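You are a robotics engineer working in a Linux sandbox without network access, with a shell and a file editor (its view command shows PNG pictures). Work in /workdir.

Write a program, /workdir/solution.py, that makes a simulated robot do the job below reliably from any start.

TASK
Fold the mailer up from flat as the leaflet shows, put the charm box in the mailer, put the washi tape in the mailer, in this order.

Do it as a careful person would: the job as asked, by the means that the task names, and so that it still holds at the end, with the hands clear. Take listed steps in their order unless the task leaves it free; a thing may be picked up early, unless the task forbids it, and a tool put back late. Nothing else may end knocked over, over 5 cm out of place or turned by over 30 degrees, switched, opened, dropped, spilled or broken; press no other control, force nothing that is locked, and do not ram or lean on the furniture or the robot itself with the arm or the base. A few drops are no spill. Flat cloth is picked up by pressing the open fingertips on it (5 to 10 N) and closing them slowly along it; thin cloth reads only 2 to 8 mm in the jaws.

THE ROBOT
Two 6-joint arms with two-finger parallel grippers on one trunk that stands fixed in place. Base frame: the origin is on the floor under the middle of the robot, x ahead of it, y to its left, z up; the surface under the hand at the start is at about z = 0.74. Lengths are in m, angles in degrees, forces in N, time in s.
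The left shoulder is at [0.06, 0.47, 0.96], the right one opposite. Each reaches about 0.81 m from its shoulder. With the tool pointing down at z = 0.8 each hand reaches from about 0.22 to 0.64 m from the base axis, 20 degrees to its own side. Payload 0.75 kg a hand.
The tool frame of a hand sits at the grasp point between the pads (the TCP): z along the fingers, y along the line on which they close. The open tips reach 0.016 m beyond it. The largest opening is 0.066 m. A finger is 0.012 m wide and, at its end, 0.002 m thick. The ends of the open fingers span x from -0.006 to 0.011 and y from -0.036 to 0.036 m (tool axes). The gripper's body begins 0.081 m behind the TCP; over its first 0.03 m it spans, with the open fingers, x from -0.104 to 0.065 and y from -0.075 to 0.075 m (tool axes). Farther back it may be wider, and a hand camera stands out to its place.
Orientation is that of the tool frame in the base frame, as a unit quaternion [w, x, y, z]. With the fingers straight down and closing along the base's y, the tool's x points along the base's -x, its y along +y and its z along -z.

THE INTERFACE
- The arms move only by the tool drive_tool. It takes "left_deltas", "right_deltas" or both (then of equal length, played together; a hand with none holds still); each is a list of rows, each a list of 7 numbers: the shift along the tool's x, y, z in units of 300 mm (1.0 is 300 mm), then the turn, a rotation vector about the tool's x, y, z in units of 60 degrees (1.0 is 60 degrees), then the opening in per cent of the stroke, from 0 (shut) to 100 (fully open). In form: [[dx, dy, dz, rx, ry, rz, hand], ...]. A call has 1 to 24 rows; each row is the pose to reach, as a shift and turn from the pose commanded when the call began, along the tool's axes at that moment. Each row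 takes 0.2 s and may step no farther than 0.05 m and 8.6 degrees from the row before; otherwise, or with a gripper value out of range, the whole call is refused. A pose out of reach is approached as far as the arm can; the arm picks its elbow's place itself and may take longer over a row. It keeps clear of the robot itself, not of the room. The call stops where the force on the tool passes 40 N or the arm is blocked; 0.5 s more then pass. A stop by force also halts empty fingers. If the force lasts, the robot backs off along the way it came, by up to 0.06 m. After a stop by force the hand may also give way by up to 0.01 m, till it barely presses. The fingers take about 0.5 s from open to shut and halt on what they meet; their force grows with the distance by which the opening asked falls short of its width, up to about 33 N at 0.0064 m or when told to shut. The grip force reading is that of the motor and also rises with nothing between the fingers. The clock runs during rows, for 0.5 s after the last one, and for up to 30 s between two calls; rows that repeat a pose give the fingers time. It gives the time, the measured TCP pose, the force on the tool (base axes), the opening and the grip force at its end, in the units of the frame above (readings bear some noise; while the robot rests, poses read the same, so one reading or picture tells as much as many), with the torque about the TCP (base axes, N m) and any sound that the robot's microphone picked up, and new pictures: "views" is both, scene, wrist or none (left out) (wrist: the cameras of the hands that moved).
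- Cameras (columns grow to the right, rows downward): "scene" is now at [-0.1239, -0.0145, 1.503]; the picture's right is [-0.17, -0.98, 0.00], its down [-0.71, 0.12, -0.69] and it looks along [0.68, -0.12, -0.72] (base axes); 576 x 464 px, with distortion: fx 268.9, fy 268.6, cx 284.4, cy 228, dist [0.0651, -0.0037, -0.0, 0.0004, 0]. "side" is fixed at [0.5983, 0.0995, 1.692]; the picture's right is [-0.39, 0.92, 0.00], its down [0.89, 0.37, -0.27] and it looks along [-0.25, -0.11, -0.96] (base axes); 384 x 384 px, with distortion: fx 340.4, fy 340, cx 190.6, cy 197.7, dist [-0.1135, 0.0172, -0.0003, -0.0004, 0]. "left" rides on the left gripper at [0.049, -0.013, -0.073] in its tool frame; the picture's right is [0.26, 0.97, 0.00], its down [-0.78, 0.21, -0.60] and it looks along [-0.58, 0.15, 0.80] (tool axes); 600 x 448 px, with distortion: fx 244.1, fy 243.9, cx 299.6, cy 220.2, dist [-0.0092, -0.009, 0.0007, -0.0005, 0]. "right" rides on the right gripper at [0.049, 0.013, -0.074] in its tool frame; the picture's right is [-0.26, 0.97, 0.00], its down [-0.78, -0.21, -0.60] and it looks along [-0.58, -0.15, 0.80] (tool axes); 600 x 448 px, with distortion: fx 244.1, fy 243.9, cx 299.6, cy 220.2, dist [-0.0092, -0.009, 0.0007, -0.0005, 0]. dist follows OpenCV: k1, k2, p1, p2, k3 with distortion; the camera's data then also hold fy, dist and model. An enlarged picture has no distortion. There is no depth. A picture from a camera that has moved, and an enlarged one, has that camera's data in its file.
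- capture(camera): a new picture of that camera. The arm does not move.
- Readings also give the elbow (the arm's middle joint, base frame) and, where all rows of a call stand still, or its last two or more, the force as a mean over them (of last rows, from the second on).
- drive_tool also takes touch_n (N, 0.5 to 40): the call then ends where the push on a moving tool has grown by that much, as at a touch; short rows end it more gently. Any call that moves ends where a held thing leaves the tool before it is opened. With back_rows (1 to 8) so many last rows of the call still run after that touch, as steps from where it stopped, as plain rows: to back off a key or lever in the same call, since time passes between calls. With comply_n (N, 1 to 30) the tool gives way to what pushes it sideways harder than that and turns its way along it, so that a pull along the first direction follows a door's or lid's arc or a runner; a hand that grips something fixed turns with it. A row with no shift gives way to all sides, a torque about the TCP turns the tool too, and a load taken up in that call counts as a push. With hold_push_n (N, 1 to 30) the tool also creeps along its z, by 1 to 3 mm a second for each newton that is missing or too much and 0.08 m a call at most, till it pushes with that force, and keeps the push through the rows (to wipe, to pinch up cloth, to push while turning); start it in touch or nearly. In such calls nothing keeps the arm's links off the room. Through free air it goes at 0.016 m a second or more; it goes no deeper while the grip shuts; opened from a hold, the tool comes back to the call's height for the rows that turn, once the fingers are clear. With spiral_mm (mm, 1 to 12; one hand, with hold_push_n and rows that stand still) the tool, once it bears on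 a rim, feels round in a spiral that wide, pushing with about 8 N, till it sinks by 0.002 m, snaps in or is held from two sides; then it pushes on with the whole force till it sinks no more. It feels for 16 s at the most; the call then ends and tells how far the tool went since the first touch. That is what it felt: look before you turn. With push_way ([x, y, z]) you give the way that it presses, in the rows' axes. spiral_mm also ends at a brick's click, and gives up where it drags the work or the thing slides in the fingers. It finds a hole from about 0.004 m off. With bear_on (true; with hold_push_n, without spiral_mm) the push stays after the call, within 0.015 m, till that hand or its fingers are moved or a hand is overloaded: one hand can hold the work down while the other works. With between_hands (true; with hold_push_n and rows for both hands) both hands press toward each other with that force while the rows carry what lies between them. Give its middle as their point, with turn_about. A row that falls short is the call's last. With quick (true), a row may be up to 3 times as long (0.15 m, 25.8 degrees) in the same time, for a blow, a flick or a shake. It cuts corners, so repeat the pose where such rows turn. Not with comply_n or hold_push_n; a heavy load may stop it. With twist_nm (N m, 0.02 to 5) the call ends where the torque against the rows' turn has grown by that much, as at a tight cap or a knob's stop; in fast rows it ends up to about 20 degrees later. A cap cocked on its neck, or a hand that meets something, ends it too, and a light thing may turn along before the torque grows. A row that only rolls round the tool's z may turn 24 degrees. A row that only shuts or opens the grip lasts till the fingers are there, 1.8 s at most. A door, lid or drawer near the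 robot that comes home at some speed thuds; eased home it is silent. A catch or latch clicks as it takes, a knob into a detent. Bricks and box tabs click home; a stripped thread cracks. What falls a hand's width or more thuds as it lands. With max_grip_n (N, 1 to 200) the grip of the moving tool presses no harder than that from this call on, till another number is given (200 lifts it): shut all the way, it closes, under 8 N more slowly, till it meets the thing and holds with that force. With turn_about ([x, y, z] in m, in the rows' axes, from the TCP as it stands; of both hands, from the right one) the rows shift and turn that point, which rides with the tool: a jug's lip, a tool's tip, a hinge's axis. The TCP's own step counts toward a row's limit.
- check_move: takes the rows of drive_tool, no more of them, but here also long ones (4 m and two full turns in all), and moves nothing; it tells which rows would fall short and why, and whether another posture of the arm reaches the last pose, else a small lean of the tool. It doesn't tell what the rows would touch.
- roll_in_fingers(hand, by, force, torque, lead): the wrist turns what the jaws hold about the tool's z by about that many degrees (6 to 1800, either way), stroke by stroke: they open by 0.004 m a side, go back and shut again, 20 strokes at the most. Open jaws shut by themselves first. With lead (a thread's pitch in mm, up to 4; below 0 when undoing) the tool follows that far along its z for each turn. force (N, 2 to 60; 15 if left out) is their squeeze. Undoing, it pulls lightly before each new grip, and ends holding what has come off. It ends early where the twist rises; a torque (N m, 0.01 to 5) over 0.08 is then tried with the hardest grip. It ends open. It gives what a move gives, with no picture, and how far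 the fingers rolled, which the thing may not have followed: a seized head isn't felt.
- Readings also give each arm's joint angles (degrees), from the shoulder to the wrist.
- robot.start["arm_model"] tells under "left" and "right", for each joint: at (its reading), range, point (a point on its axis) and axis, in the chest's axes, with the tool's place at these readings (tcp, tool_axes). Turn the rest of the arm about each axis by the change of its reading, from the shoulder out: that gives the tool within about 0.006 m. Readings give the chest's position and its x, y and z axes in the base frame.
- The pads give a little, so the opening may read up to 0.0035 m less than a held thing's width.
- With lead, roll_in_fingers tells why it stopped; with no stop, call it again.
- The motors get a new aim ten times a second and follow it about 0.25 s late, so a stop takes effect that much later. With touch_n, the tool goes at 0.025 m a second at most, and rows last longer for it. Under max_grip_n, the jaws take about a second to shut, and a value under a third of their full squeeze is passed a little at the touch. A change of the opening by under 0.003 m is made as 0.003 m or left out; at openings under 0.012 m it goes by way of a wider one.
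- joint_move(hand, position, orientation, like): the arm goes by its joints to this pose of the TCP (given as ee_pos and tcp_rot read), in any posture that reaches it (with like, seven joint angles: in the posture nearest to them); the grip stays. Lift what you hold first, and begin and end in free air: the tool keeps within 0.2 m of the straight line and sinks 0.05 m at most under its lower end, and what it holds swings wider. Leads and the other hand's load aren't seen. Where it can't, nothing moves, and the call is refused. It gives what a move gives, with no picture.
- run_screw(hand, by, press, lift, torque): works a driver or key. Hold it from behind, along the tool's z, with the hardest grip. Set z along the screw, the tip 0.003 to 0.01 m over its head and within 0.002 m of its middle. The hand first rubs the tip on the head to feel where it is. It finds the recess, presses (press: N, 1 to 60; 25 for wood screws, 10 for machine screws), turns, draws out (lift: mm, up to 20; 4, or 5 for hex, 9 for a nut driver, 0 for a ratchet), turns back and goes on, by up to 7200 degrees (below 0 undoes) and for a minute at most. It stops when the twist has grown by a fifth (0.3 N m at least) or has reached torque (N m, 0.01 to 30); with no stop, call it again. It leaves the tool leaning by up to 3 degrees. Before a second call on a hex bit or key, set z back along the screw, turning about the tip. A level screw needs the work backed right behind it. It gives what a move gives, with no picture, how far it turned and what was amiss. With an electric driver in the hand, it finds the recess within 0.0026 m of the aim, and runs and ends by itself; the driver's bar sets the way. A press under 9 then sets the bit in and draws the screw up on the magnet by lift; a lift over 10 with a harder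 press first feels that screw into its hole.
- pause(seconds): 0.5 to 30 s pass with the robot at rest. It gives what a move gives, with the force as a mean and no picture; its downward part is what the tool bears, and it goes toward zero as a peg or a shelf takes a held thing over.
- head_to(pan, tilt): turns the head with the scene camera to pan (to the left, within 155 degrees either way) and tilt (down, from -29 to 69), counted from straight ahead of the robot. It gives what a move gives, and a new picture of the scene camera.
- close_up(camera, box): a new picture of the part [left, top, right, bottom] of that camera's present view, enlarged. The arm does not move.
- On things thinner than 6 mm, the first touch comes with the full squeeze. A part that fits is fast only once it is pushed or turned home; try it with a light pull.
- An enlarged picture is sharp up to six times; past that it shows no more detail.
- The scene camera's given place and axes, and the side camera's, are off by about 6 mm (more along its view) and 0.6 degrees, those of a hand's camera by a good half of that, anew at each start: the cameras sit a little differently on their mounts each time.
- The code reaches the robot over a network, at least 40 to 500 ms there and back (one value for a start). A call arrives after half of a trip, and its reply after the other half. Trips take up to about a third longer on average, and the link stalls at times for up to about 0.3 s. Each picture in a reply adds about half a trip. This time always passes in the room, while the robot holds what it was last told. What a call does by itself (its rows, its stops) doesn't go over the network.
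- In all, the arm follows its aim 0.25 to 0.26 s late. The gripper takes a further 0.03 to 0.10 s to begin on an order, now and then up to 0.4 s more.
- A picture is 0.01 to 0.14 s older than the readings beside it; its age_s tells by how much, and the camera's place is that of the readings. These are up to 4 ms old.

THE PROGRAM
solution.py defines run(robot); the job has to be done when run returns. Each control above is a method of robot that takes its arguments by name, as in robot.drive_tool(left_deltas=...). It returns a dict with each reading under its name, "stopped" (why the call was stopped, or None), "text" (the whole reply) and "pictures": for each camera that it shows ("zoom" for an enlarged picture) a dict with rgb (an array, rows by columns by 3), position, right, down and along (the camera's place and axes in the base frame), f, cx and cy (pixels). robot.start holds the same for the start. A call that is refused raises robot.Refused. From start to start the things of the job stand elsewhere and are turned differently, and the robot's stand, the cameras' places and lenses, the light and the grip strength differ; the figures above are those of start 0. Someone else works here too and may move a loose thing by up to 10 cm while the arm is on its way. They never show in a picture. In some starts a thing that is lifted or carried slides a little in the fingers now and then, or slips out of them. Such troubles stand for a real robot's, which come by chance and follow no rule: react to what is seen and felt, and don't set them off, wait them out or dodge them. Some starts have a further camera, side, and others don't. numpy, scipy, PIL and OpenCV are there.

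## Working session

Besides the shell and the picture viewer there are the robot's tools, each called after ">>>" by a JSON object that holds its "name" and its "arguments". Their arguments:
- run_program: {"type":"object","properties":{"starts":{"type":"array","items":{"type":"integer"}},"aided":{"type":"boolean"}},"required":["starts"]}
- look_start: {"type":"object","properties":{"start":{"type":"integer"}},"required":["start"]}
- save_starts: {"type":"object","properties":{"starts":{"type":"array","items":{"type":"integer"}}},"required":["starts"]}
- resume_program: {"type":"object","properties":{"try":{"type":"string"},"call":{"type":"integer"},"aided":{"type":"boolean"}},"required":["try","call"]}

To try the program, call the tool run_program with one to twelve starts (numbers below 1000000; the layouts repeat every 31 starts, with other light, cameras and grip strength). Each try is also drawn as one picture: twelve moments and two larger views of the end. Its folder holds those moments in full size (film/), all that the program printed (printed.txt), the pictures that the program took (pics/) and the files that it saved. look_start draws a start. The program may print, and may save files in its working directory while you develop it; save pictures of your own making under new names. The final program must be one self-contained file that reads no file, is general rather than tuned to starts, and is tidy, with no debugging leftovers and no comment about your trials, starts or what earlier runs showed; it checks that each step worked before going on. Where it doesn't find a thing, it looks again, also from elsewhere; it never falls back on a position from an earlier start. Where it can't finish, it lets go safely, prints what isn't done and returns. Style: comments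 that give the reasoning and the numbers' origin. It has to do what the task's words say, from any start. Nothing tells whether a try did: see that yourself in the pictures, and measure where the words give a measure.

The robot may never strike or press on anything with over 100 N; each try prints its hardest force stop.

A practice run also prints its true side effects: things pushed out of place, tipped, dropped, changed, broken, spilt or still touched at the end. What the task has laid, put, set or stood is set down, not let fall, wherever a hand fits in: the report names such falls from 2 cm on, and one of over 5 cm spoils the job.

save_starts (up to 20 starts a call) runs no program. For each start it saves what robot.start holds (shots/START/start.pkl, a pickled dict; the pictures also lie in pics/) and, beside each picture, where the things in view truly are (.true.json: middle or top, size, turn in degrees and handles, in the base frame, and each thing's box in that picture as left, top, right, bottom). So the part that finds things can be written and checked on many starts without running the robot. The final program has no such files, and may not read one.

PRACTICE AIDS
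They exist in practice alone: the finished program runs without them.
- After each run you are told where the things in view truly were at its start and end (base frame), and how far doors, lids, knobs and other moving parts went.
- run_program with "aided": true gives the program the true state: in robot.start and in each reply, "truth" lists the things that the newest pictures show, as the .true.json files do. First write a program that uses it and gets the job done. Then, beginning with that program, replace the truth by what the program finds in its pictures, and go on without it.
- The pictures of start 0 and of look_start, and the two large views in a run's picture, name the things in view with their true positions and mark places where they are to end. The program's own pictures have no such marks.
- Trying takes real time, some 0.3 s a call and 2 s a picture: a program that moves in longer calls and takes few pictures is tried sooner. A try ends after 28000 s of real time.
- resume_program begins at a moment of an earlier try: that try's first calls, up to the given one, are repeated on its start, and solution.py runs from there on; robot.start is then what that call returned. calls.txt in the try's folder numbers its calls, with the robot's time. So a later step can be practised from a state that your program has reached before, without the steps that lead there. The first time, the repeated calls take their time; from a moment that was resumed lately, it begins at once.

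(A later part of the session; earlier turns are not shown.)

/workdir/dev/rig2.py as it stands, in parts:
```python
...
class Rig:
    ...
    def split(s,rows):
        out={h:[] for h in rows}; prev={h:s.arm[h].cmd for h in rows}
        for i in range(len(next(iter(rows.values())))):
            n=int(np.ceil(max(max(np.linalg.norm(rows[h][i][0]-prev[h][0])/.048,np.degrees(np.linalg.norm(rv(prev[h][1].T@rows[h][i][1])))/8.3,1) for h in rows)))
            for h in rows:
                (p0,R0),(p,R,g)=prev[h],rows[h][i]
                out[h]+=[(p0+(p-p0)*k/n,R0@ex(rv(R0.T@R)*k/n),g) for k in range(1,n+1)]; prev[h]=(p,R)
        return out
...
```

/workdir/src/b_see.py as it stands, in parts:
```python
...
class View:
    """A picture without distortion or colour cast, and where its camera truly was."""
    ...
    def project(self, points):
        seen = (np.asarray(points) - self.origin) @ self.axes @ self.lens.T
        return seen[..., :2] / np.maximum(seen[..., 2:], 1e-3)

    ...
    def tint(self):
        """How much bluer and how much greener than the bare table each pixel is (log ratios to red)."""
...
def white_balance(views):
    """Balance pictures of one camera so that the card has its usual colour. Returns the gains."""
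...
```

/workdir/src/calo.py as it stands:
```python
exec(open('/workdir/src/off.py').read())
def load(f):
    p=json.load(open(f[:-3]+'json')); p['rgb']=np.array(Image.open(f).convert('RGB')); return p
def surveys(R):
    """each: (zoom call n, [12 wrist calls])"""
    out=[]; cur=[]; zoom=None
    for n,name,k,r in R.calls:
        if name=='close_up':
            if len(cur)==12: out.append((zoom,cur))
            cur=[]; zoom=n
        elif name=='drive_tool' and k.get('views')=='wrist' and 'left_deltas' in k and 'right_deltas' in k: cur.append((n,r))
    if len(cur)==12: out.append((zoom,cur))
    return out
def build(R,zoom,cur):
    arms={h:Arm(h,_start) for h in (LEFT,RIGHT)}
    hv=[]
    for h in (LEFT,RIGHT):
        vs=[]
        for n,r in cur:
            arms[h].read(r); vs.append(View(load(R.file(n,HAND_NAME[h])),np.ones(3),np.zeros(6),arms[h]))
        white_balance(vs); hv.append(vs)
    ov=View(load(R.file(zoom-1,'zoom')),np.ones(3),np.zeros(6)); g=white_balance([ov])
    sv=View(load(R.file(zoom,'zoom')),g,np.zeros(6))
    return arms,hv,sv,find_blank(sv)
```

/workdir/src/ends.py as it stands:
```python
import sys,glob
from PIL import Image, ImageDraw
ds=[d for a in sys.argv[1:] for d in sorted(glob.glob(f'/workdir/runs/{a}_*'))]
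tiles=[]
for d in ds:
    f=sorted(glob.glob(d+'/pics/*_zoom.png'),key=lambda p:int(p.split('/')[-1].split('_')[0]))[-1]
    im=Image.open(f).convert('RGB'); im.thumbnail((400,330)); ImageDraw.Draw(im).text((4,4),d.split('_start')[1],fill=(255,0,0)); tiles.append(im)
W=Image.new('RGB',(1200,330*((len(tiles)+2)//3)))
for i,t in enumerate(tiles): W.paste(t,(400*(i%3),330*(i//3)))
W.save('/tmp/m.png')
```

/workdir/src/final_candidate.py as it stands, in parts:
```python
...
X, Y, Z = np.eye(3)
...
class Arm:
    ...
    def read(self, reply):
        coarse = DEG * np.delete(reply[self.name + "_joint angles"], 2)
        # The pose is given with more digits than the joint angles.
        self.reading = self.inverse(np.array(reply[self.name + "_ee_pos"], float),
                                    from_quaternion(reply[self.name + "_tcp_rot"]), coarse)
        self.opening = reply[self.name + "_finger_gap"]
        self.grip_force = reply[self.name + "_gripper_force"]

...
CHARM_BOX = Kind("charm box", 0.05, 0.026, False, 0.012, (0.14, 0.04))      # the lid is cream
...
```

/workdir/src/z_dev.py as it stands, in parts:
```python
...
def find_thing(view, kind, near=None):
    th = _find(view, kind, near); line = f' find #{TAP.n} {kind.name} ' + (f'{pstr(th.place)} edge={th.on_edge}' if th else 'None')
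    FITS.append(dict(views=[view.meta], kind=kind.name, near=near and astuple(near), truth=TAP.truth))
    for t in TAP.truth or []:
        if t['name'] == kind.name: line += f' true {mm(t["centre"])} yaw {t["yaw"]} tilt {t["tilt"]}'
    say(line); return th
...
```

>>> {"name": "run_program", "arguments": {"starts": [143236,713002,652099], "aided": true}}

```text
start 143236: the program ran to its end; ended at 775 s after 366 calls; force stops 0; side effects: none; picture: runs/089_start143236/film.png
truly, at the start (base frame, m): mailer middle [0.435, 0.02, 0.741], turned -98.0 degrees; charm box middle [0.473, 0.343, 0.753], turned -111.0 degrees; mailer inside top [0.439, 0.019, 0.743], turned -98.0 degrees; washi tape middle [0.467, -0.343, 0.75], turned 113.0 degrees; mailer left front ear middle [0.358, 0.167, 0.741], turned to 0.0 degrees (shut 90.0, open 0.0); mailer left outer wall middle [0.454, 0.159, 0.741], turned to 0.0 degrees (shut 90.0, open 0.0); mailer left wall top middle [0.459, 0.193, 0.741], turned to 0.0 degrees (shut 90.0, open 0.0); mailer left inner wall middle [0.464, 0.227, 0.741], turned to 0.0 degrees (shut 90.0, open 0.0); mailer right front ear middle [0.321, -0.1, 0.741], turned to 0.0 degrees (shut 90.0, open 0.0); mailer right outer wall middle [0.416, -0.119, 0.741], turned to 0.0 degrees (shut 90.0, open 0.0); mailer right wall top middle [0.411, -0.153, 0.741], turned to 0.0 degrees (shut 90.0, open 0.0); mailer front wall middle [0.338, 0.034, 0.741], turned to 0.0 degrees (shut 90.0, open 0.0); mailer right inner wall middle [0.406, -0.187, 0.741], turned to 0.0 degrees (shut 90.0, open 0.0); mailer left back ear middle [0.549, 0.14, 0.741], turned to 0.0 degrees (shut 90.0, open 0.0); mailer right back ear middle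 [0.512, -0.127, 0.741], turned to 0.0 degrees (shut 90.0, open 0.0); mailer back wall middle [0.532, 0.007, 0.741], turned to 0.0 degrees (shut 90.0, open 0.0)
truly, at the end (base frame, m): mailer middle [0.457, -0.004, 0.742], turned -98.0 degrees; charm box middle [0.471, 0.391, 0.753], turned -113.0 degrees; mailer inside top [0.461, -0.005, 0.743], turned -98.0 degrees; washi tape middle [0.467, -0.343, 0.75], turned 113.0 degrees; mailer left front ear middle [0.395, 0.141, 0.768], turned to 8.7 degrees (shut 90.0, open 0.0); mailer right inner wall middle [0.427, -0.211, 0.742], turned to -0.1 degrees (shut 90.0, open 0.0); mailer right front ear middle [0.353, -0.125, 0.765], turned to -0.8 degrees (shut 90.0, open 0.0); mailer right wall top middle [0.432, -0.177, 0.742], turned to 0.6 degrees (shut 90.0, open 0.0); mailer right back ear middle [0.512, -0.148, 0.771], turned to -7.3 degrees (shut 90.0, open 0.0); mailer left inner wall middle [0.487, 0.203, 0.742], turned to 0.1 degrees (shut 90.0, open 0.0); mailer left wall top middle [0.482, 0.169, 0.742], turned to 0.4 degrees (shut 90.0, open 0.0); mailer right outer wall middle [0.437, -0.143, 0.741], turned to -0.0 degrees (shut 90.0, open 0.0); mailer left outer wall middle [0.477, 0.134, 0.742], turned to -0.0 degrees (shut 90.0, open 0.0); mailer left back ear middle [0.548, 0.119, 0.771], turned to -2.1 degrees (shut 90.0, open 0.0); sequin pot middle [0.58, -0.33, 0.759], turned -90.0 degrees; mailer front wall middle [0.372, 0.008, 0.766], turned to 50.6 degrees (shut 90.0, open 0.0)
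truly, parts that move: mailer left front ear turns from 90 (shut) to 0 (open) degrees: 0 at the start, 0 to 46.5 on the way, 8.7 at the end; mailer left outer wall turns from 90 (shut) to 0 (open) degrees: 0 at the start, -3.2 to 0.5 on the way, -0 at the end; mailer left wall top turns from 90 (shut) to 0 (open) degrees: 0 at the start, 0 to 2.5 on the way, 0.4 at the end; mailer left inner wall turns from 90 (shut) to 0 (open) degrees: 0 at the start, 0 to 0.2 on the way, 0.1 at the end; mailer right front ear turns from 90 (shut) to 0 (open) degrees: 0 at the start, -0.8 to 0.9 on the way, -0.8 at the end; mailer right outer wall turns from 90 (shut) to 0 (open) degrees: 0 at the start, -0.1 to 0.8 on the way, -0 at the end; mailer right wall top turns from 90 (shut) to 0 (open) degrees: 0 at the start, 0 to 0.7 on the way, 0.6 at the end; mailer front wall turns from 90 (shut) to 0 (open) degrees: 0 at the start, -0.1 to 129.2 on the way, 50.6 at the end
Stopped: 7 attempts to fold wall have failed. Not done: fold the mailer, put the charm box in, put the washi tape in.

start 713002: the program ran to its end; ended at 400 s after 203 calls; force stops 0; side effects: none; picture: runs/089_start713002/film.png
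truly, at the start (base frame, m): mailer middle [0.482, -0.019, 0.741], turned -91.0 degrees; charm box middle [0.616, 0.357, 0.753], turned 58.0 degrees; mailer inside top [0.486, -0.019, 0.743], turned -91.0 degrees; washi tape middle [0.471, -0.331, 0.75], turned 118.0 degrees; mailer left front ear middle [0.389, 0.119, 0.741], turned to 0.0 degrees (shut 90.0, open 0.0); mailer left wall top middle [0.487, 0.156, 0.741], turned to 0.0 degrees (shut 90.0, open 0.0); mailer left inner wall middle [0.488, 0.19, 0.741], turned to 0.0 degrees (shut 90.0, open 0.0); mailer left outer wall middle [0.486, 0.121, 0.741], turned to 0.0 degrees (shut 90.0, open 0.0); mailer front wall middle [0.384, -0.016, 0.741], turned to 0.0 degrees (shut 90.0, open 0.0); mailer left back ear middle [0.583, 0.114, 0.741], turned to 0.0 degrees (shut 90.0, open 0.0); mailer right front ear middle [0.382, -0.151, 0.741], turned to 0.0 degrees (shut 90.0, open 0.0); mailer right outer wall middle [0.479, -0.159, 0.741], turned to 0.0 degrees (shut 90.0, open 0.0); mailer right wall top middle [0.478, -0.193, 0.741], turned to 0.0 degrees (shut 90.0, open 0.0); mailer right inner wall middle [0.477, -0.228, 0.741], turned to 0.0 degrees (shut 90.0, open 0.0); mailer back wall middle [0.581, -0.021, 0.741], turned to 0.0 degrees (shut 90.0, open 0.0); mailer right back ear middle [0.576, -0.156, 0.741], turned to 0.0 degrees (shut 90.0, open 0.0)
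truly, at the end (base frame, m): mailer middle [0.313, -0.014, 0.741], turned -65.0 degrees; charm box middle [0.616, 0.357, 0.753], turned 58.0 degrees; mailer inside top [0.316, -0.012, 0.743], turned -65.0 degrees; washi tape middle [0.471, -0.331, 0.75], turned 118.0 degrees; mailer left back ear middle [0.333, 0.143, 0.767], turned to 12.9 degrees (shut 90.0, open 0.0); mailer right inner wall middle [0.4, -0.204, 0.742], turned to -0.0 degrees (shut 90.0, open 0.0); mailer right wall top middle [0.386, -0.173, 0.742], turned to 0.2 degrees (shut 90.0, open 0.0); mailer right outer wall middle [0.371, -0.141, 0.742], turned to 0.0 degrees (shut 90.0, open 0.0); mailer right back ear middle [0.45, -0.099, 0.762], turned to -0.1 degrees (shut 90.0, open 0.0); mailer right front ear middle [0.281, -0.177, 0.742], turned to 0.8 degrees (shut 90.0, open 0.0); sequin pot middle [0.58, -0.33, 0.759], turned -90.0 degrees; mailer left inner wall middle [0.225, 0.176, 0.742], turned to 0.1 degrees (shut 90.0, open 0.0); mailer left wall top middle [0.24, 0.145, 0.742], turned to 0.8 degrees (shut 90.0, open 0.0); mailer left outer wall middle [0.254, 0.113, 0.742], turned to 0.0 degrees (shut 90.0, open 0.0); mailer back wall middle [0.395, 0.024, 0.763], turned to 42.0 degrees (shut 90.0, open 0.0); mailer front wall middle [0.224, -0.055, 0.742], turned to 0.0 degrees (shut 90.0, open 0.0)
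truly, parts that move: mailer left front ear turns from 90 (shut) to 0 (open) degrees: 0 at the start, 0 to 0.2 on the way, 0.2 at the end; mailer left wall top turns from 90 (shut) to 0 (open) degrees: 0 at the start, 0 to 2.2 on the way, 0.8 at the end; mailer left inner wall turns from 90 (shut) to 0 (open) degrees: 0 at the start, 0 to 0.1 on the way, 0.1 at the end; mailer left outer wall turns from 90 (shut) to 0 (open) degrees: 0 at the start, -2.7 to 0.1 on the way, 0 at the end; mailer front wall turns from 90 (shut) to 0 (open) degrees: 0 at the start, 0 to 0 on the way, 0 at the end; mailer left back ear turns from 90 (shut) to 0 (open) degrees: 0 at the start, 0 to 46 on the way, 12.9 at the end; mailer right front ear turns from 90 (shut) to 0 (open) degrees: 0 at the start, 0 to 0.8 on the way, 0.8 at the end; mailer right outer wall turns from 90 (shut) to 0 (open) degrees: 0 at the start, 0 to 0.7 on the way, 0 at the end
drag: a pose was out of reach
drag: a pose was out of reach
drag: a pose was out of reach
drag: a pose was out of reach
drag: a pose was out of reach
drag: a pose was out of reach
drag: a pose was out of reach
Stopped: 7 attempts to drag have failed. Not done: fold the mailer, put the charm box in, put the washi tape in.

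start 652099: the program ran to its end; ended at 470 s after 228 calls; force stops 0; side effects: none; picture: runs/089_start652099/film.png
truly, at the start (base frame, m): mailer middle [0.472, -0.123, 0.741], turned -85.0 degrees; charm box middle [0.513, 0.286, 0.753], turned 176.0 degrees; mailer inside top [0.476, -0.122, 0.743], turned -85.0 degrees; washi tape middle [0.453, -0.456, 0.75], turned -133.0 degrees; mailer left front ear middle [0.365, 0.004, 0.741], turned to 0.0 degrees (shut 90.0, open 0.0); mailer left wall top middle [0.458, 0.052, 0.741], turned to 0.0 degrees (shut 90.0, open 0.0); mailer left inner wall middle [0.455, 0.086, 0.741], turned to 0.0 degrees (shut 90.0, open 0.0); mailer left outer wall middle [0.461, 0.017, 0.741], turned to 0.0 degrees (shut 90.0, open 0.0); mailer front wall middle [0.374, -0.131, 0.741], turned to 0.0 degrees (shut 90.0, open 0.0); mailer left back ear middle [0.557, 0.019, 0.741], turned to 0.0 degrees (shut 90.0, open 0.0); mailer right front ear middle [0.386, -0.265, 0.741], turned to 0.0 degrees (shut 90.0, open 0.0); mailer right outer wall middle [0.483, -0.262, 0.741], turned to 0.0 degrees (shut 90.0, open 0.0); mailer back wall middle [0.57, -0.115, 0.741], turned to 0.0 degrees (shut 90.0, open 0.0); mailer right wall top middle [0.486, -0.297, 0.741], turned to 0.0 degrees (shut 90.0, open 0.0); mailer right inner wall middle [0.488, -0.331, 0.741], turned to 0.0 degrees (shut 90.0, open 0.0); mailer right back ear middle [0.579, -0.249, 0.741], turned to 0.0 degrees (shut 90.0, open 0.0)
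truly, at the end (base frame, m): mailer middle [0.333, -0.012, 0.742], turned -69.0 degrees; charm box middle [0.572, 0.373, 0.753], turned 175.0 degrees; mailer inside top [0.337, -0.01, 0.743], turned -69.0 degrees; washi tape middle [0.453, -0.456, 0.75], turned -133.0 degrees; mailer left back ear middle [0.359, 0.142, 0.769], turned to -2.6 degrees (shut 90.0, open 0.0); mailer right inner wall middle [0.408, -0.207, 0.742], turned to -0.1 degrees (shut 90.0, open 0.0); mailer right wall top middle [0.396, -0.175, 0.742], turned to 0.5 degrees (shut 90.0, open 0.0); mailer right back ear middle [0.456, -0.109, 0.769], turned to -5.4 degrees (shut 90.0, open 0.0); mailer right outer wall middle [0.383, -0.143, 0.741], turned to -0.0 degrees (shut 90.0, open 0.0); mailer right front ear middle [0.291, -0.172, 0.742], turned to 0.6 degrees (shut 90.0, open 0.0); mailer left inner wall middle [0.259, 0.184, 0.742], turned to 0.2 degrees (shut 90.0, open 0.0); mailer left wall top middle [0.271, 0.151, 0.742], turned to 1.2 degrees (shut 90.0, open 0.0); mailer left outer wall middle [0.283, 0.119, 0.742], turned to 0.0 degrees (shut 90.0, open 0.0); mailer back wall middle [0.406, 0.016, 0.771], turned to 68.6 degrees (shut 90.0, open 0.0); mailer front wall middle [0.242, -0.047, 0.742], turned to 0.1 degrees (shut 90.0, open 0.0); mailer left front ear middle [0.195, 0.08, 0.742], turned to 0.2 degrees (shut 90.0, open 0.0)
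truly, parts that move: mailer left front ear turns from 90 (shut) to 0 (open) degrees: 0 at the start, 0 to 0.2 on the way, 0.2 at the end; mailer left wall top turns from 90 (shut) to 0 (open) degrees: 0 at the start, -0.3 to 2.3 on the way, 1.2 at the end; mailer left inner wall turns from 90 (shut) to 0 (open) degrees: 0 at the start, 0 to 0.3 on the way, 0.2 at the end; mailer left outer wall turns from 90 (shut) to 0 (open) degrees: 0 at the start, -3.1 to 0.3 on the way, 0 at the end; mailer front wall turns from 90 (shut) to 0 (open) degrees: 0 at the start, 0 to 0.1 on the way, 0.1 at the end; mailer left back ear turns from 90 (shut) to 0 (open) degrees: 0 at the start, -19.7 to 49.8 on the way, -2.6 at the end; mailer right front ear turns from 90 (shut) to 0 (open) degrees: 0 at the start, 0 to 0.8 on the way, 0.6 at the end; mailer right outer wall turns from 90 (shut) to 0 (open) degrees: 0 at the start, -0.2 to 0.8 on the way, -0 at the end
drag: a pose was out of reach
drag: a pose was out of reach
drag: a pose was out of reach
drag: a pose was out of reach
Stopped: 7 attempts to drag have failed. Not done: fold the mailer, put the charm box in, put the washi tape in.
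```

```bash
cd /workdir/src; cp /tmp/f_fold_v3.py f_fold.py; ./mk.sh a_core.py b_see.py c_model.py d_things.py e_eyes.py f_fold.py g_pack.py h_job.py; cmp /workdir/solution.py final_v3.py && cmp /workdir/solution.py /workdir/runs/088_start977015/solution.py && echo "identical to the validated file"; grep -nE "open\(|pickle|truth|STOP_AFTER|import " /workdir/solution.py; python3 ends.py 088
```

```text
identical to the validated file
11:import re
12:from collections import Counter
13:from contextlib import suppress
14:from dataclasses import astuple, dataclass, replace
15:from functools import partial
17:import cv2
18:import numpy as np
19:from scipy.optimize import least_squares
20:from scipy.spatial import cKDTree
```

View /tmp/m.png

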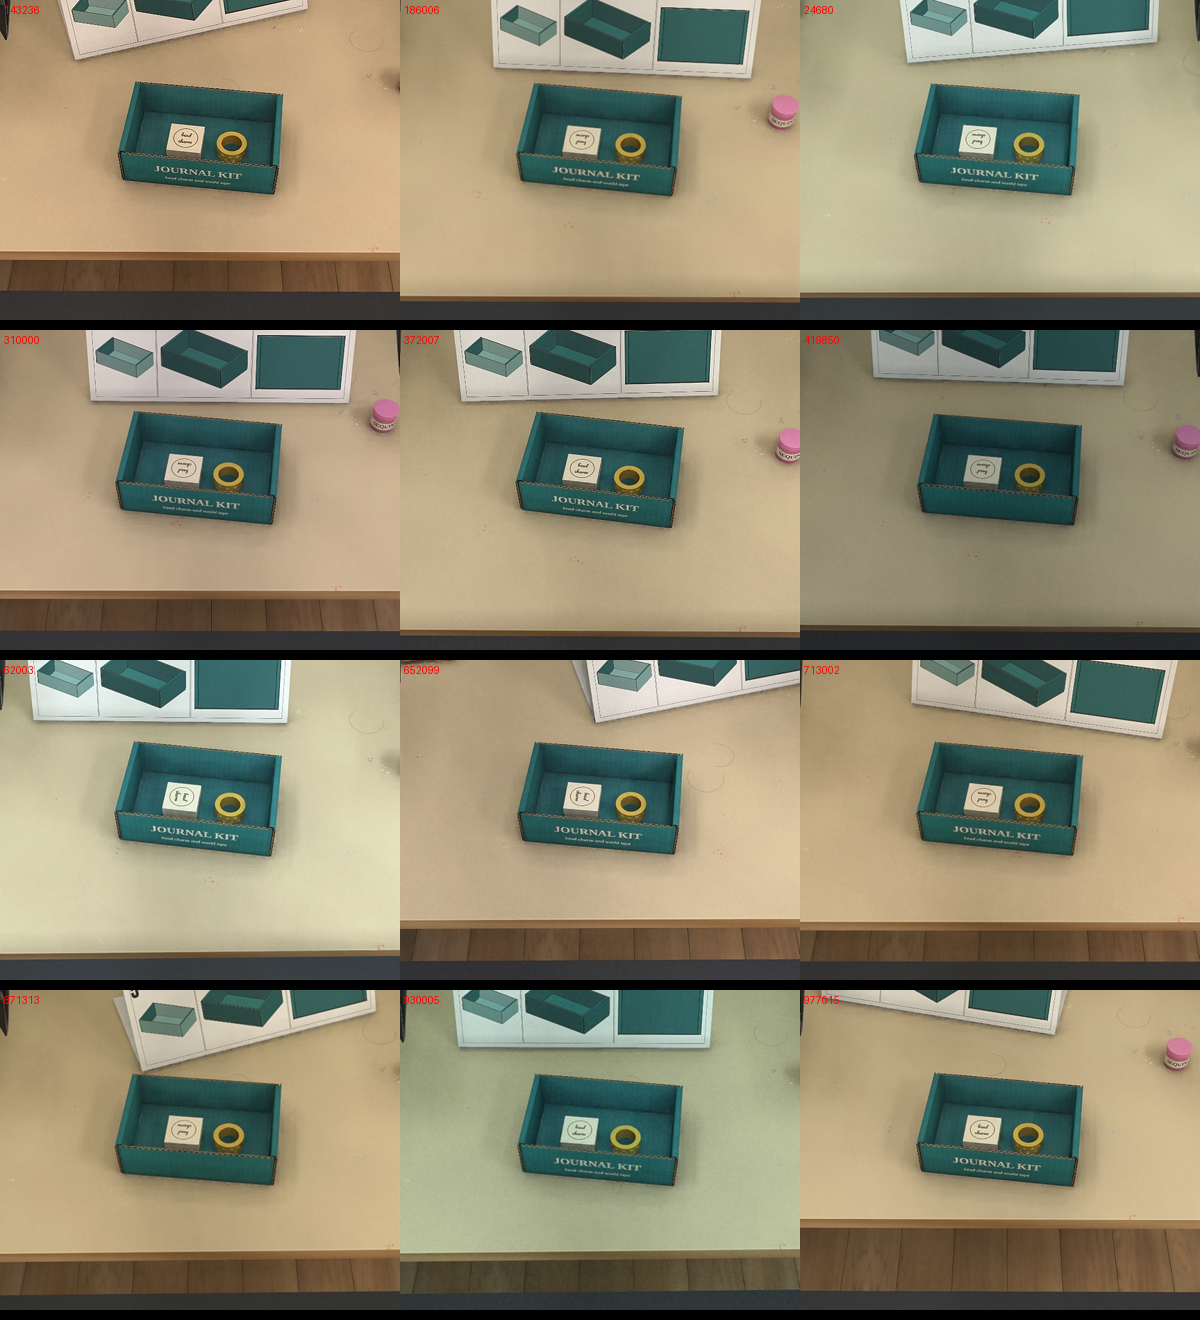

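>>> {"name": "run_program", "arguments": {"starts": [434103,682228,217610,837366]}}

```text
start 434103: the program ran to its end; ended at 793 s after 302 calls; force stops 0; side effects: none; picture: runs/090_start434103/film.png
truly, at the start (base frame, m): mailer middle [0.45, -0.025, 0.741], turned 114.0 degrees; charm box middle [0.397, 0.365, 0.753], turned 79.0 degrees; mailer inside top [0.447, -0.027, 0.743], turned 114.0 degrees; washi tape middle [0.443, -0.398, 0.75], turned -177.0 degrees; mailer right wall top middle [0.378, 0.134, 0.741], turned to 0.0 degrees (shut 90.0, open 0.0); mailer right inner wall middle [0.364, 0.165, 0.741], turned to 0.0 degrees (shut 90.0, open 0.0); mailer right outer wall middle [0.393, 0.102, 0.741], turned to 0.0 degrees (shut 90.0, open 0.0); mailer right back ear middle [0.307, 0.058, 0.741], turned to 0.0 degrees (shut 90.0, open 0.0); mailer right front ear middle [0.483, 0.138, 0.741], turned to 0.0 degrees (shut 90.0, open 0.0); mailer left back ear middle [0.418, -0.188, 0.741], turned to 0.0 degrees (shut 90.0, open 0.0); mailer back wall middle [0.361, -0.066, 0.741], turned to 0.0 degrees (shut 90.0, open 0.0); sequin pot middle [0.48, -0.33, 0.759], turned -90.0 degrees; mailer left outer wall middle [0.508, -0.153, 0.741], turned to 0.0 degrees (shut 90.0, open 0.0); mailer front wall middle [0.54, 0.015, 0.741], turned to 0.0 degrees (shut 90.0, open 0.0); mailer left wall top middle [0.522, -0.185, 0.741], turned to 0.0 degrees (shut 90.0, open 0.0); mailer left inner wall middle [0.536, -0.216, 0.741], turned to 0.0 degrees (shut 90.0, open 0.0)
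truly, at the end (base frame, m): mailer middle [0.459, 0.01, 0.741], turned 84.0 degrees; charm box middle [0.464, 0.034, 0.756], turned 84.0 degrees; mailer inside top [0.455, 0.01, 0.743], turned 84.0 degrees; washi tape middle [0.454, -0.029, 0.753], turned -178.0 degrees; mailer right wall top middle [0.469, 0.115, 0.805], turned to 80.1 degrees (shut 90.0, open 0.0); mailer left wall top middle [0.448, -0.095, 0.805], turned to 80.8 degrees (shut 90.0, open 0.0); sequin pot middle [0.48, -0.33, 0.759], turned -90.0 degrees; mailer right back ear middle [0.433, 0.118, 0.772], turned to 89.6 degrees (shut 90.0, open 0.0); mailer right outer wall middle [0.47, 0.118, 0.773], turned to 89.6 degrees (shut 90.0, open 0.0); mailer left outer wall middle [0.448, -0.098, 0.773], turned to 89.6 degrees (shut 90.0, open 0.0); mailer right inner wall middle [0.469, 0.111, 0.775], turned to 99.2 degrees (shut 90.0, open 0.0); mailer left back ear middle [0.412, -0.091, 0.772], turned to 89.6 degrees (shut 90.0, open 0.0); mailer left inner wall middle [0.449, -0.091, 0.775], turned to 98.5 degrees (shut 90.0, open 0.0); mailer left front ear middle [0.485, -0.098, 0.772], turned to 89.6 degrees (shut 90.0, open 0.0); mailer right front ear middle [0.506, 0.111, 0.772], turned to 89.6 degrees (shut 90.0, open 0.0); mailer back wall middle [0.393, 0.016, 0.773], turned to 90.1 degrees (shut 90.0, open 0.0)
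truly, parts that move: mailer right wall top turns from 90 (shut) to 0 (open) degrees: 0 at the start, 0 to 99.4 on the way, 80.1 at the end; mailer right inner wall turns from 90 (shut) to 0 (open) degrees: 0 at the start, -0.1 to 109.3 on the way, 99.2 at the end; mailer right outer wall turns from 90 (shut) to 0 (open) degrees: 0 at the start, -3.1 to 90.4 on the way, 89.6 at the end; mailer right back ear turns from 90 (shut) to 0 (open) degrees: 0 at the start, -76.8 to 172 on the way, 89.6 at the end; mailer right front ear turns from 90 (shut) to 0 (open) degrees: 0 at the start, -78.4 to 172 on the way, 89.6 at the end; mailer left back ear turns from 90 (shut) to 0 (open) degrees: 0 at the start, -76.8 to 172 on the way, 89.6 at the end; mailer back wall turns from 90 (shut) to 0 (open) degrees: 0 at the start, -0.1 to 160.9 on the way, 90.1 at the end; mailer left outer wall turns from 90 (shut) to 0 (open) degrees: 0 at the start, -0.1 to 90.4 on the way, 89.6 at the end
The mailer is folded, and the charm box and the washi tape are in it.

start 682228: the program ran to its end; ended at 662 s after 326 calls; force stops 1, the hardest at 40 N; side effects: none; picture: runs/090_start682228/film.png
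truly, at the start (base frame, m): mailer middle [0.458, 0.046, 0.741], turned -88.0 degrees; charm box middle [0.49, 0.357, 0.753], turned 105.0 degrees; mailer inside top [0.462, 0.047, 0.743], turned -88.0 degrees; washi tape middle [0.357, -0.288, 0.75], turned 28.0 degrees; mailer left front ear middle [0.356, 0.178, 0.741], turned to 0.0 degrees (shut 90.0, open 0.0); mailer left wall top middle [0.451, 0.221, 0.741], turned to 0.0 degrees (shut 90.0, open 0.0); mailer left outer wall middle [0.452, 0.186, 0.741], turned to 0.0 degrees (shut 90.0, open 0.0); mailer right front ear middle [0.366, -0.092, 0.741], turned to 0.0 degrees (shut 90.0, open 0.0); mailer left inner wall middle [0.45, 0.255, 0.741], turned to 0.0 degrees (shut 90.0, open 0.0); mailer right wall top middle [0.464, -0.128, 0.741], turned to 0.0 degrees (shut 90.0, open 0.0); mailer right outer wall middle [0.463, -0.093, 0.741], turned to 0.0 degrees (shut 90.0, open 0.0); mailer right inner wall middle [0.466, -0.163, 0.741], turned to 0.0 degrees (shut 90.0, open 0.0); mailer front wall middle [0.36, 0.043, 0.741], turned to 0.0 degrees (shut 90.0, open 0.0); mailer left back ear middle [0.549, 0.185, 0.741], turned to 0.0 degrees (shut 90.0, open 0.0); mailer right back ear middle [0.559, -0.085, 0.741], turned to 0.0 degrees (shut 90.0, open 0.0); mailer back wall middle [0.556, 0.05, 0.741], turned to 0.0 degrees (shut 90.0, open 0.0)
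truly, at the end (base frame, m): mailer middle [0.477, 0.004, 0.741], turned -99.0 degrees; charm box middle [0.483, 0.031, 0.756], turned 170.0 degrees; mailer inside top [0.481, 0.004, 0.743], turned -99.0 degrees; washi tape middle [0.469, -0.035, 0.753], turned 71.0 degrees; mailer right wall top middle [0.46, -0.1, 0.805], turned to 80.1 degrees (shut 90.0, open 0.0); mailer left wall top middle [0.493, 0.108, 0.805], turned to 80.8 degrees (shut 90.0, open 0.0); mailer left front ear middle [0.457, 0.114, 0.771], turned to 89.6 degrees (shut 90.0, open 0.0); mailer right outer wall middle [0.46, -0.103, 0.773], turned to 89.6 degrees (shut 90.0, open 0.0); mailer right inner wall middle [0.461, -0.096, 0.775], turned to 99.1 degrees (shut 90.0, open 0.0); mailer left outer wall middle [0.494, 0.112, 0.773], turned to 89.6 degrees (shut 90.0, open 0.0); mailer right back ear middle [0.497, -0.105, 0.772], turned to 89.6 degrees (shut 90.0, open 0.0); mailer left inner wall middle [0.493, 0.105, 0.775], turned to 98.5 degrees (shut 90.0, open 0.0); mailer left back ear middle [0.53, 0.102, 0.772], turned to 89.6 degrees (shut 90.0, open 0.0); sequin pot middle [0.58, -0.33, 0.759], turned -90.0 degrees; mailer front wall middle [0.412, 0.015, 0.773], turned to 90.6 degrees (shut 90.0, open 0.0); mailer back wall middle [0.543, -0.006, 0.773], turned to 89.3 degrees (shut 90.0, open 0.0)
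truly, parts that move: mailer left front ear turns from 90 (shut) to 0 (open) degrees: 0 at the start, -78.9 to 172 on the way, 89.6 at the end; mailer left wall top turns from 90 (shut) to 0 (open) degrees: 0 at the start, 0 to 98.8 on the way, 80.8 at the end; mailer left outer wall turns from 90 (shut) to 0 (open) degrees: 0 at the start, -0.2 to 90.2 on the way, 89.6 at the end; mailer right front ear turns from 90 (shut) to 0 (open) degrees: 0 at the start, -78.9 to 172 on the way, 89.6 at the end; mailer left inner wall turns from 90 (shut) to 0 (open) degrees: 0 at the start, -0.1 to 110.7 on the way, 98.5 at the end; mailer right wall top turns from 90 (shut) to 0 (open) degrees: 0 at the start, 0 to 99.4 on the way, 80.1 at the end; mailer right outer wall turns from 90 (shut) to 0 (open) degrees: 0 at the start, -0.1 to 90.4 on the way, 89.6 at the end; mailer right inner wall turns from 90 (shut) to 0 (open) degrees: 0 at the start, -0.1 to 109.5 on the way, 99.1 at the end
fold_wall: stopped in row 7 (right hand): the force on the tool passed its limit at 40 N (the readings are from after the stop); the commanded pose is now the measured one
The mailer is folded, and the charm box and the washi tape are in it.

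start 217610: the program ran to its end; ended at 778 s after 317 calls; force stops 0; side effects: none; picture: runs/090_start217610/film.png
truly, at the start (base frame, m): mailer middle [0.49, -0.059, 0.741], turned -68.0 degrees; charm box middle [0.406, 0.315, 0.753], turned -57.0 degrees; mailer inside top [0.494, -0.057, 0.743], turned -68.0 degrees; washi tape middle [0.333, -0.348, 0.75], turned -24.0 degrees; mailer left inner wall middle [0.411, 0.135, 0.741], turned to 0.0 degrees (shut 90.0, open 0.0); mailer left front ear middle [0.35, 0.03, 0.741], turned to 0.0 degrees (shut 90.0, open 0.0); mailer left wall top middle [0.424, 0.103, 0.741], turned to 0.0 degrees (shut 90.0, open 0.0); mailer left outer wall middle [0.437, 0.071, 0.741], turned to 0.0 degrees (shut 90.0, open 0.0); mailer left back ear middle [0.529, 0.103, 0.741], turned to 0.0 degrees (shut 90.0, open 0.0); mailer front wall middle [0.4, -0.096, 0.741], turned to 0.0 degrees (shut 90.0, open 0.0); mailer right front ear middle [0.452, -0.22, 0.741], turned to 0.0 degrees (shut 90.0, open 0.0); mailer back wall middle [0.581, -0.021, 0.741], turned to 0.0 degrees (shut 90.0, open 0.0); mailer right outer wall middle [0.544, -0.188, 0.741], turned to 0.0 degrees (shut 90.0, open 0.0); mailer right wall top middle [0.557, -0.22, 0.741], turned to 0.0 degrees (shut 90.0, open 0.0); mailer right inner wall middle [0.57, -0.252, 0.741], turned to 0.0 degrees (shut 90.0, open 0.0); sequin pot middle [0.58, -0.43, 0.759], turned -90.0 degrees
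truly, at the end (base frame, m): mailer middle [0.462, -0.009, 0.741], turned -98.0 degrees; charm box middle [0.465, 0.024, 0.756], turned -9.0 degrees; mailer inside top [0.466, -0.009, 0.743], turned -98.0 degrees; washi tape middle [0.458, -0.046, 0.753], turned 49.0 degrees; mailer right wall top middle [0.447, -0.113, 0.805], turned to 80.2 degrees (shut 90.0, open 0.0); mailer left wall top middle [0.477, 0.096, 0.805], turned to 80.2 degrees (shut 90.0, open 0.0); mailer left front ear middle [0.441, 0.101, 0.772], turned to 89.6 degrees (shut 90.0, open 0.0); mailer right outer wall middle [0.446, -0.116, 0.773], turned to 89.6 degrees (shut 90.0, open 0.0); mailer right front ear middle [0.411, -0.107, 0.772], turned to 89.6 degrees (shut 90.0, open 0.0); mailer right inner wall middle [0.447, -0.109, 0.775], turned to 99.0 degrees (shut 90.0, open 0.0); mailer left outer wall middle [0.477, 0.099, 0.773], turned to 89.6 degrees (shut 90.0, open 0.0); mailer left inner wall middle [0.476, 0.092, 0.775], turned to 99.1 degrees (shut 90.0, open 0.0); mailer right back ear middle [0.483, -0.118, 0.772], turned to 89.6 degrees (shut 90.0, open 0.0); mailer left back ear middle [0.513, 0.09, 0.772], turned to 89.6 degrees (shut 90.0, open 0.0); mailer front wall middle [0.396, 0.001, 0.773], turned to 90.2 degrees (shut 90.0, open 0.0); sequin pot middle [0.58, -0.43, 0.759], turned -90.0 degrees
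truly, parts that move: mailer left inner wall turns from 90 (shut) to 0 (open) degrees: 0 at the start, -0.1 to 110.3 on the way, 99.1 at the end; mailer left front ear turns from 90 (shut) to 0 (open) degrees: 0 at the start, -76.6 to 172 on the way, 89.6 at the end; mailer left wall top turns from 90 (shut) to 0 (open) degrees: 0 at the start, 0 to 99.3 on the way, 80.2 at the end; mailer left outer wall turns from 90 (shut) to 0 (open) degrees: 0 at the start, -3.4 to 90.4 on the way, 89.6 at the end; mailer left back ear turns from 90 (shut) to 0 (open) degrees: 0 at the start, -76.8 to 172 on the way, 89.6 at the end; mailer front wall turns from 90 (shut) to 0 (open) degrees: 0 at the start, -0.1 to 160.8 on the way, 90.2 at the end; mailer right front ear turns from 90 (shut) to 0 (open) degrees: 0 at the start, -76.6 to 172 on the way, 89.6 at the end; mailer back wall turns from 90 (shut) to 0 (open) degrees: 0 at the start, 0 to 160.9 on the way, 89.3 at the end
The mailer is folded, and the charm box and the washi tape are in it.

start 837366: the program ran to its end; ended at 540 s after 366 calls; force stops 0; side effects: none; picture: runs/090_start837366/film.png
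truly, at the start (base frame, m): mailer middle [0.447, 0.005, 0.741], turned -62.0 degrees; charm box middle [0.508, 0.291, 0.753], turned 44.0 degrees; mailer inside top [0.451, 0.007, 0.743], turned -62.0 degrees; washi tape middle [0.404, -0.298, 0.75], turned 27.0 degrees; mailer left inner wall middle [0.349, 0.19, 0.741], turned to 0.0 degrees (shut 90.0, open 0.0); mailer left wall top middle [0.365, 0.159, 0.741], turned to 0.0 degrees (shut 90.0, open 0.0); mailer left outer wall middle [0.381, 0.129, 0.741], turned to 0.0 degrees (shut 90.0, open 0.0); mailer left front ear middle [0.298, 0.078, 0.741], turned to 0.0 degrees (shut 90.0, open 0.0); mailer right front ear middle [0.425, -0.159, 0.741], turned to 0.0 degrees (shut 90.0, open 0.0); mailer front wall middle [0.361, -0.041, 0.741], turned to 0.0 degrees (shut 90.0, open 0.0); mailer left back ear middle [0.469, 0.17, 0.741], turned to 0.0 degrees (shut 90.0, open 0.0); mailer right outer wall middle [0.513, -0.118, 0.741], turned to 0.0 degrees (shut 90.0, open 0.0); mailer right wall top middle [0.53, -0.149, 0.741], turned to 0.0 degrees (shut 90.0, open 0.0); mailer right inner wall middle [0.546, -0.179, 0.741], turned to 0.0 degrees (shut 90.0, open 0.0); mailer back wall middle [0.534, 0.051, 0.741], turned to 0.0 degrees (shut 90.0, open 0.0); mailer right back ear middle [0.596, -0.068, 0.741], turned to 0.0 degrees (shut 90.0, open 0.0)
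truly, at the end (base frame, m): mailer middle [0.469, -0.002, 0.741], turned -99.0 degrees; charm box middle [0.596, 0.246, 0.753], turned 49.0 degrees; mailer inside top [0.473, -0.002, 0.743], turned -99.0 degrees; washi tape middle [0.401, -0.344, 0.75], turned 26.0 degrees; mailer left front ear middle [0.406, 0.139, 0.772], turned to -38.7 degrees (shut 90.0, open 0.0); mailer right inner wall middle [0.435, -0.208, 0.743], turned to -0.0 degrees (shut 90.0, open 0.0); mailer right front ear middle [0.364, -0.114, 0.772], turned to -38.7 degrees (shut 90.0, open 0.0); mailer right wall top middle [0.44, -0.174, 0.742], turned to 0.3 degrees (shut 90.0, open 0.0); mailer left inner wall middle [0.503, 0.205, 0.742], turned to -0.1 degrees (shut 90.0, open 0.0); mailer right back ear middle [0.533, -0.142, 0.771], turned to -37.9 degrees (shut 90.0, open 0.0); mailer right outer wall middle [0.446, -0.14, 0.742], turned to 0.5 degrees (shut 90.0, open 0.0); mailer left wall top middle [0.498, 0.171, 0.742], turned to 0.7 degrees (shut 90.0, open 0.0); mailer left outer wall middle [0.492, 0.137, 0.742], turned to 0.3 degrees (shut 90.0, open 0.0); sequin pot middle [0.58, -0.33, 0.759], turned -90.0 degrees; mailer left back ear middle [0.575, 0.111, 0.771], turned to -37.8 degrees (shut 90.0, open 0.0); mailer front wall middle [0.403, 0.009, 0.773], turned to 89.6 degrees (shut 90.0, open 0.0)
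truly, parts that move: mailer left inner wall turns from 90 (shut) to 0 (open) degrees: 0 at the start, -0.1 to 0 on the way, -0.1 at the end; mailer left wall top turns from 90 (shut) to 0 (open) degrees: 0 at the start, 0 to 1.9 on the way, 0.7 at the end; mailer left outer wall turns from 90 (shut) to 0 (open) degrees: 0 at the start, -2.3 to 0.4 on the way, 0.3 at the end; mailer left front ear turns from 90 (shut) to 0 (open) degrees: 0 at the start, -78.1 to 44.5 on the way, -38.7 at the end; mailer right front ear turns from 90 (shut) to 0 (open) degrees: 0 at the start, -78.1 to 1.1 on the way, -38.7 at the end; mailer front wall turns from 90 (shut) to 0 (open) degrees: 0 at the start, -0.1 to 161.3 on the way, 89.6 at the end; mailer left back ear turns from 90 (shut) to 0 (open) degrees: 0 at the start, -75.9 to 46.5 on the way, -37.8 at the end; mailer right outer wall turns from 90 (shut) to 0 (open) degrees: 0 at the start, 0 to 0.8 on the way, 0.5 at the end
carry: the charm box is not between the fingers
carry: the charm box is not under the hand
carry: the charm box is not under the hand
carry: the charm box is not under the hand
carry: the charm box is not under the hand
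carry: the charm box is not under the hand
carry: the charm box is not under the hand
Stopped: 7 attempts to set aside the charm box have failed. Not done: fold the mailer, put the charm box in, put the washi tape in.
```

```bash
cd /workdir/runs/090_start837366; tail -32 calls.txt | tr '\n' ';'; echo; ls pics/*.png | sed 's/pics.//' | sort -n | tail -14 | tr '\n' ' '; python3 - <<'P'
import glob
from PIL import Image, ImageDraw
fs=sorted(glob.glob('pics/*.png'),key=lambda p:int(p.split('/')[-1].split('_')[0]))
L=[f for f in fs if 'left' in f][-8:]; Z=[f for f in fs if 'zoom' in f][-3:]
sel=[L[0],L[1],L[2],L[-1],Z[0],Z[1]]
W=Image.new('RGB',(1500,750))
for i,f in enumerate(sel):
    im=Image.open(f).convert('RGB'); im.thumbnail((500,375)); ImageDraw.Draw(im).text((4,4),f,fill=(255,0,0)); W.paste(im,(500*(i%3),375*(i//3)))
W.save('/tmp/m.png')
P
```

```text
335 503.2 s close_up;336 503.4 s close_up;337 503.7 s close_up;338 503.9 s close_up;339 507.6 s drive_tool;340 510.9 s drive_tool;341 511.0 s close_up;342 513.6 s drive_tool;343 514.9 s drive_tool;344 516.8 s drive_tool;345 518.6 s drive_tool;346 520.9 s drive_tool;347 521.0 s close_up;348 521.2 s close_up;349 521.5 s close_up;350 521.8 s close_up;351 523.7 s drive_tool;352 523.8 s close_up;353 524.0 s close_up;354 524.3 s close_up;355 524.5 s close_up;356 526.7 s drive_tool;357 526.8 s close_up;358 527.1 s close_up;359 527.3 s close_up;360 527.5 s close_up;361 527.7 s close_up;362 531.3 s drive_tool;363 534.7 s drive_tool;364 536.5 s drive_tool;365 538.4 s drive_tool;366 539.6 s drive_tool;
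389_zoom.png 391_zoom.png 392_zoom.png 393_zoom.png 395_zoom.png 396_zoom.png 397_zoom.png 398_zoom.png 400_zoom.png 401_zoom.png 402_zoom.png 403_zoom.png 404_zoom.png 405_left.png 
```

View /tmp/m.png

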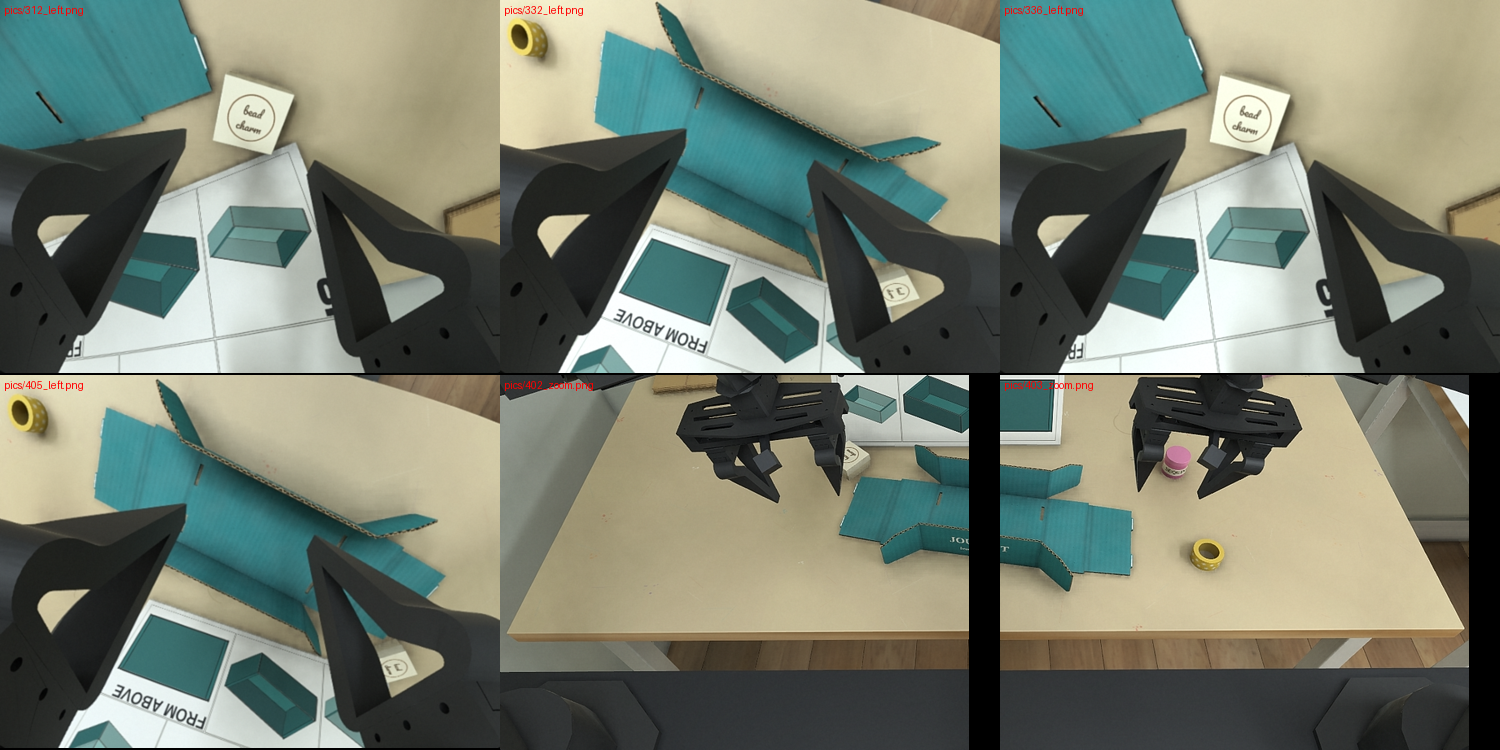

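```bash
cd /workdir/src; cat > /tmp/t4.py <<'P'
exec(open('/workdir/src/calo.py').read())
D='/workdir/runs/090_start837366/pics/'
def mk(f):
    v=View(load(D+f),np.ones(3),np.zeros(6)); white_balance([v]); return v
if __name__=='__main__':
  tiles=[]
  for f in ('312_left.png','395_zoom.png','396_zoom.png'):
    v=mk(f); b,g=v.tint(); print(f,find_thing(v,CHARM_BOX))
    p=v.project([(0.596,0.246,0.766)])[0].astype(int); print(p)
    x0,y0=np.clip(p-[100,100],0,None); s=np.s_[y0:y0+200,x0:x0+200]
    col=lambda a,lo,hi: cv2.applyColorMap(np.uint8(np.clip((a-lo)/(hi-lo),0,1)*255),cv2.COLORMAP_JET)[...,::-1]
    row=[v.rgb.clip(0,255).astype(np.uint8)[s],col(b,-.1,.5)[s],col(g,-.1,.3)[s]]
    tiles.append(np.vstack([cv2.resize(r,(260,260),interpolation=cv2.INTER_NEAREST) for r in row]))
  film=np.array(Image.open(sorted(glob.glob(D+'../film/*.png'))[-1]).convert('RGB').resize((640,480)))
  W=np.zeros((780,780+640,3),np.uint8); W[:,:780]=np.hstack(tiles); W[:480,780:]=film
  Image.fromarray(W).save('/tmp/m.png')
P
python3 /tmp/t4.py
```

```text
312_left.png None
[308 143]
395_zoom.png None
[181 150]
396_zoom.png None
[434  98]
```

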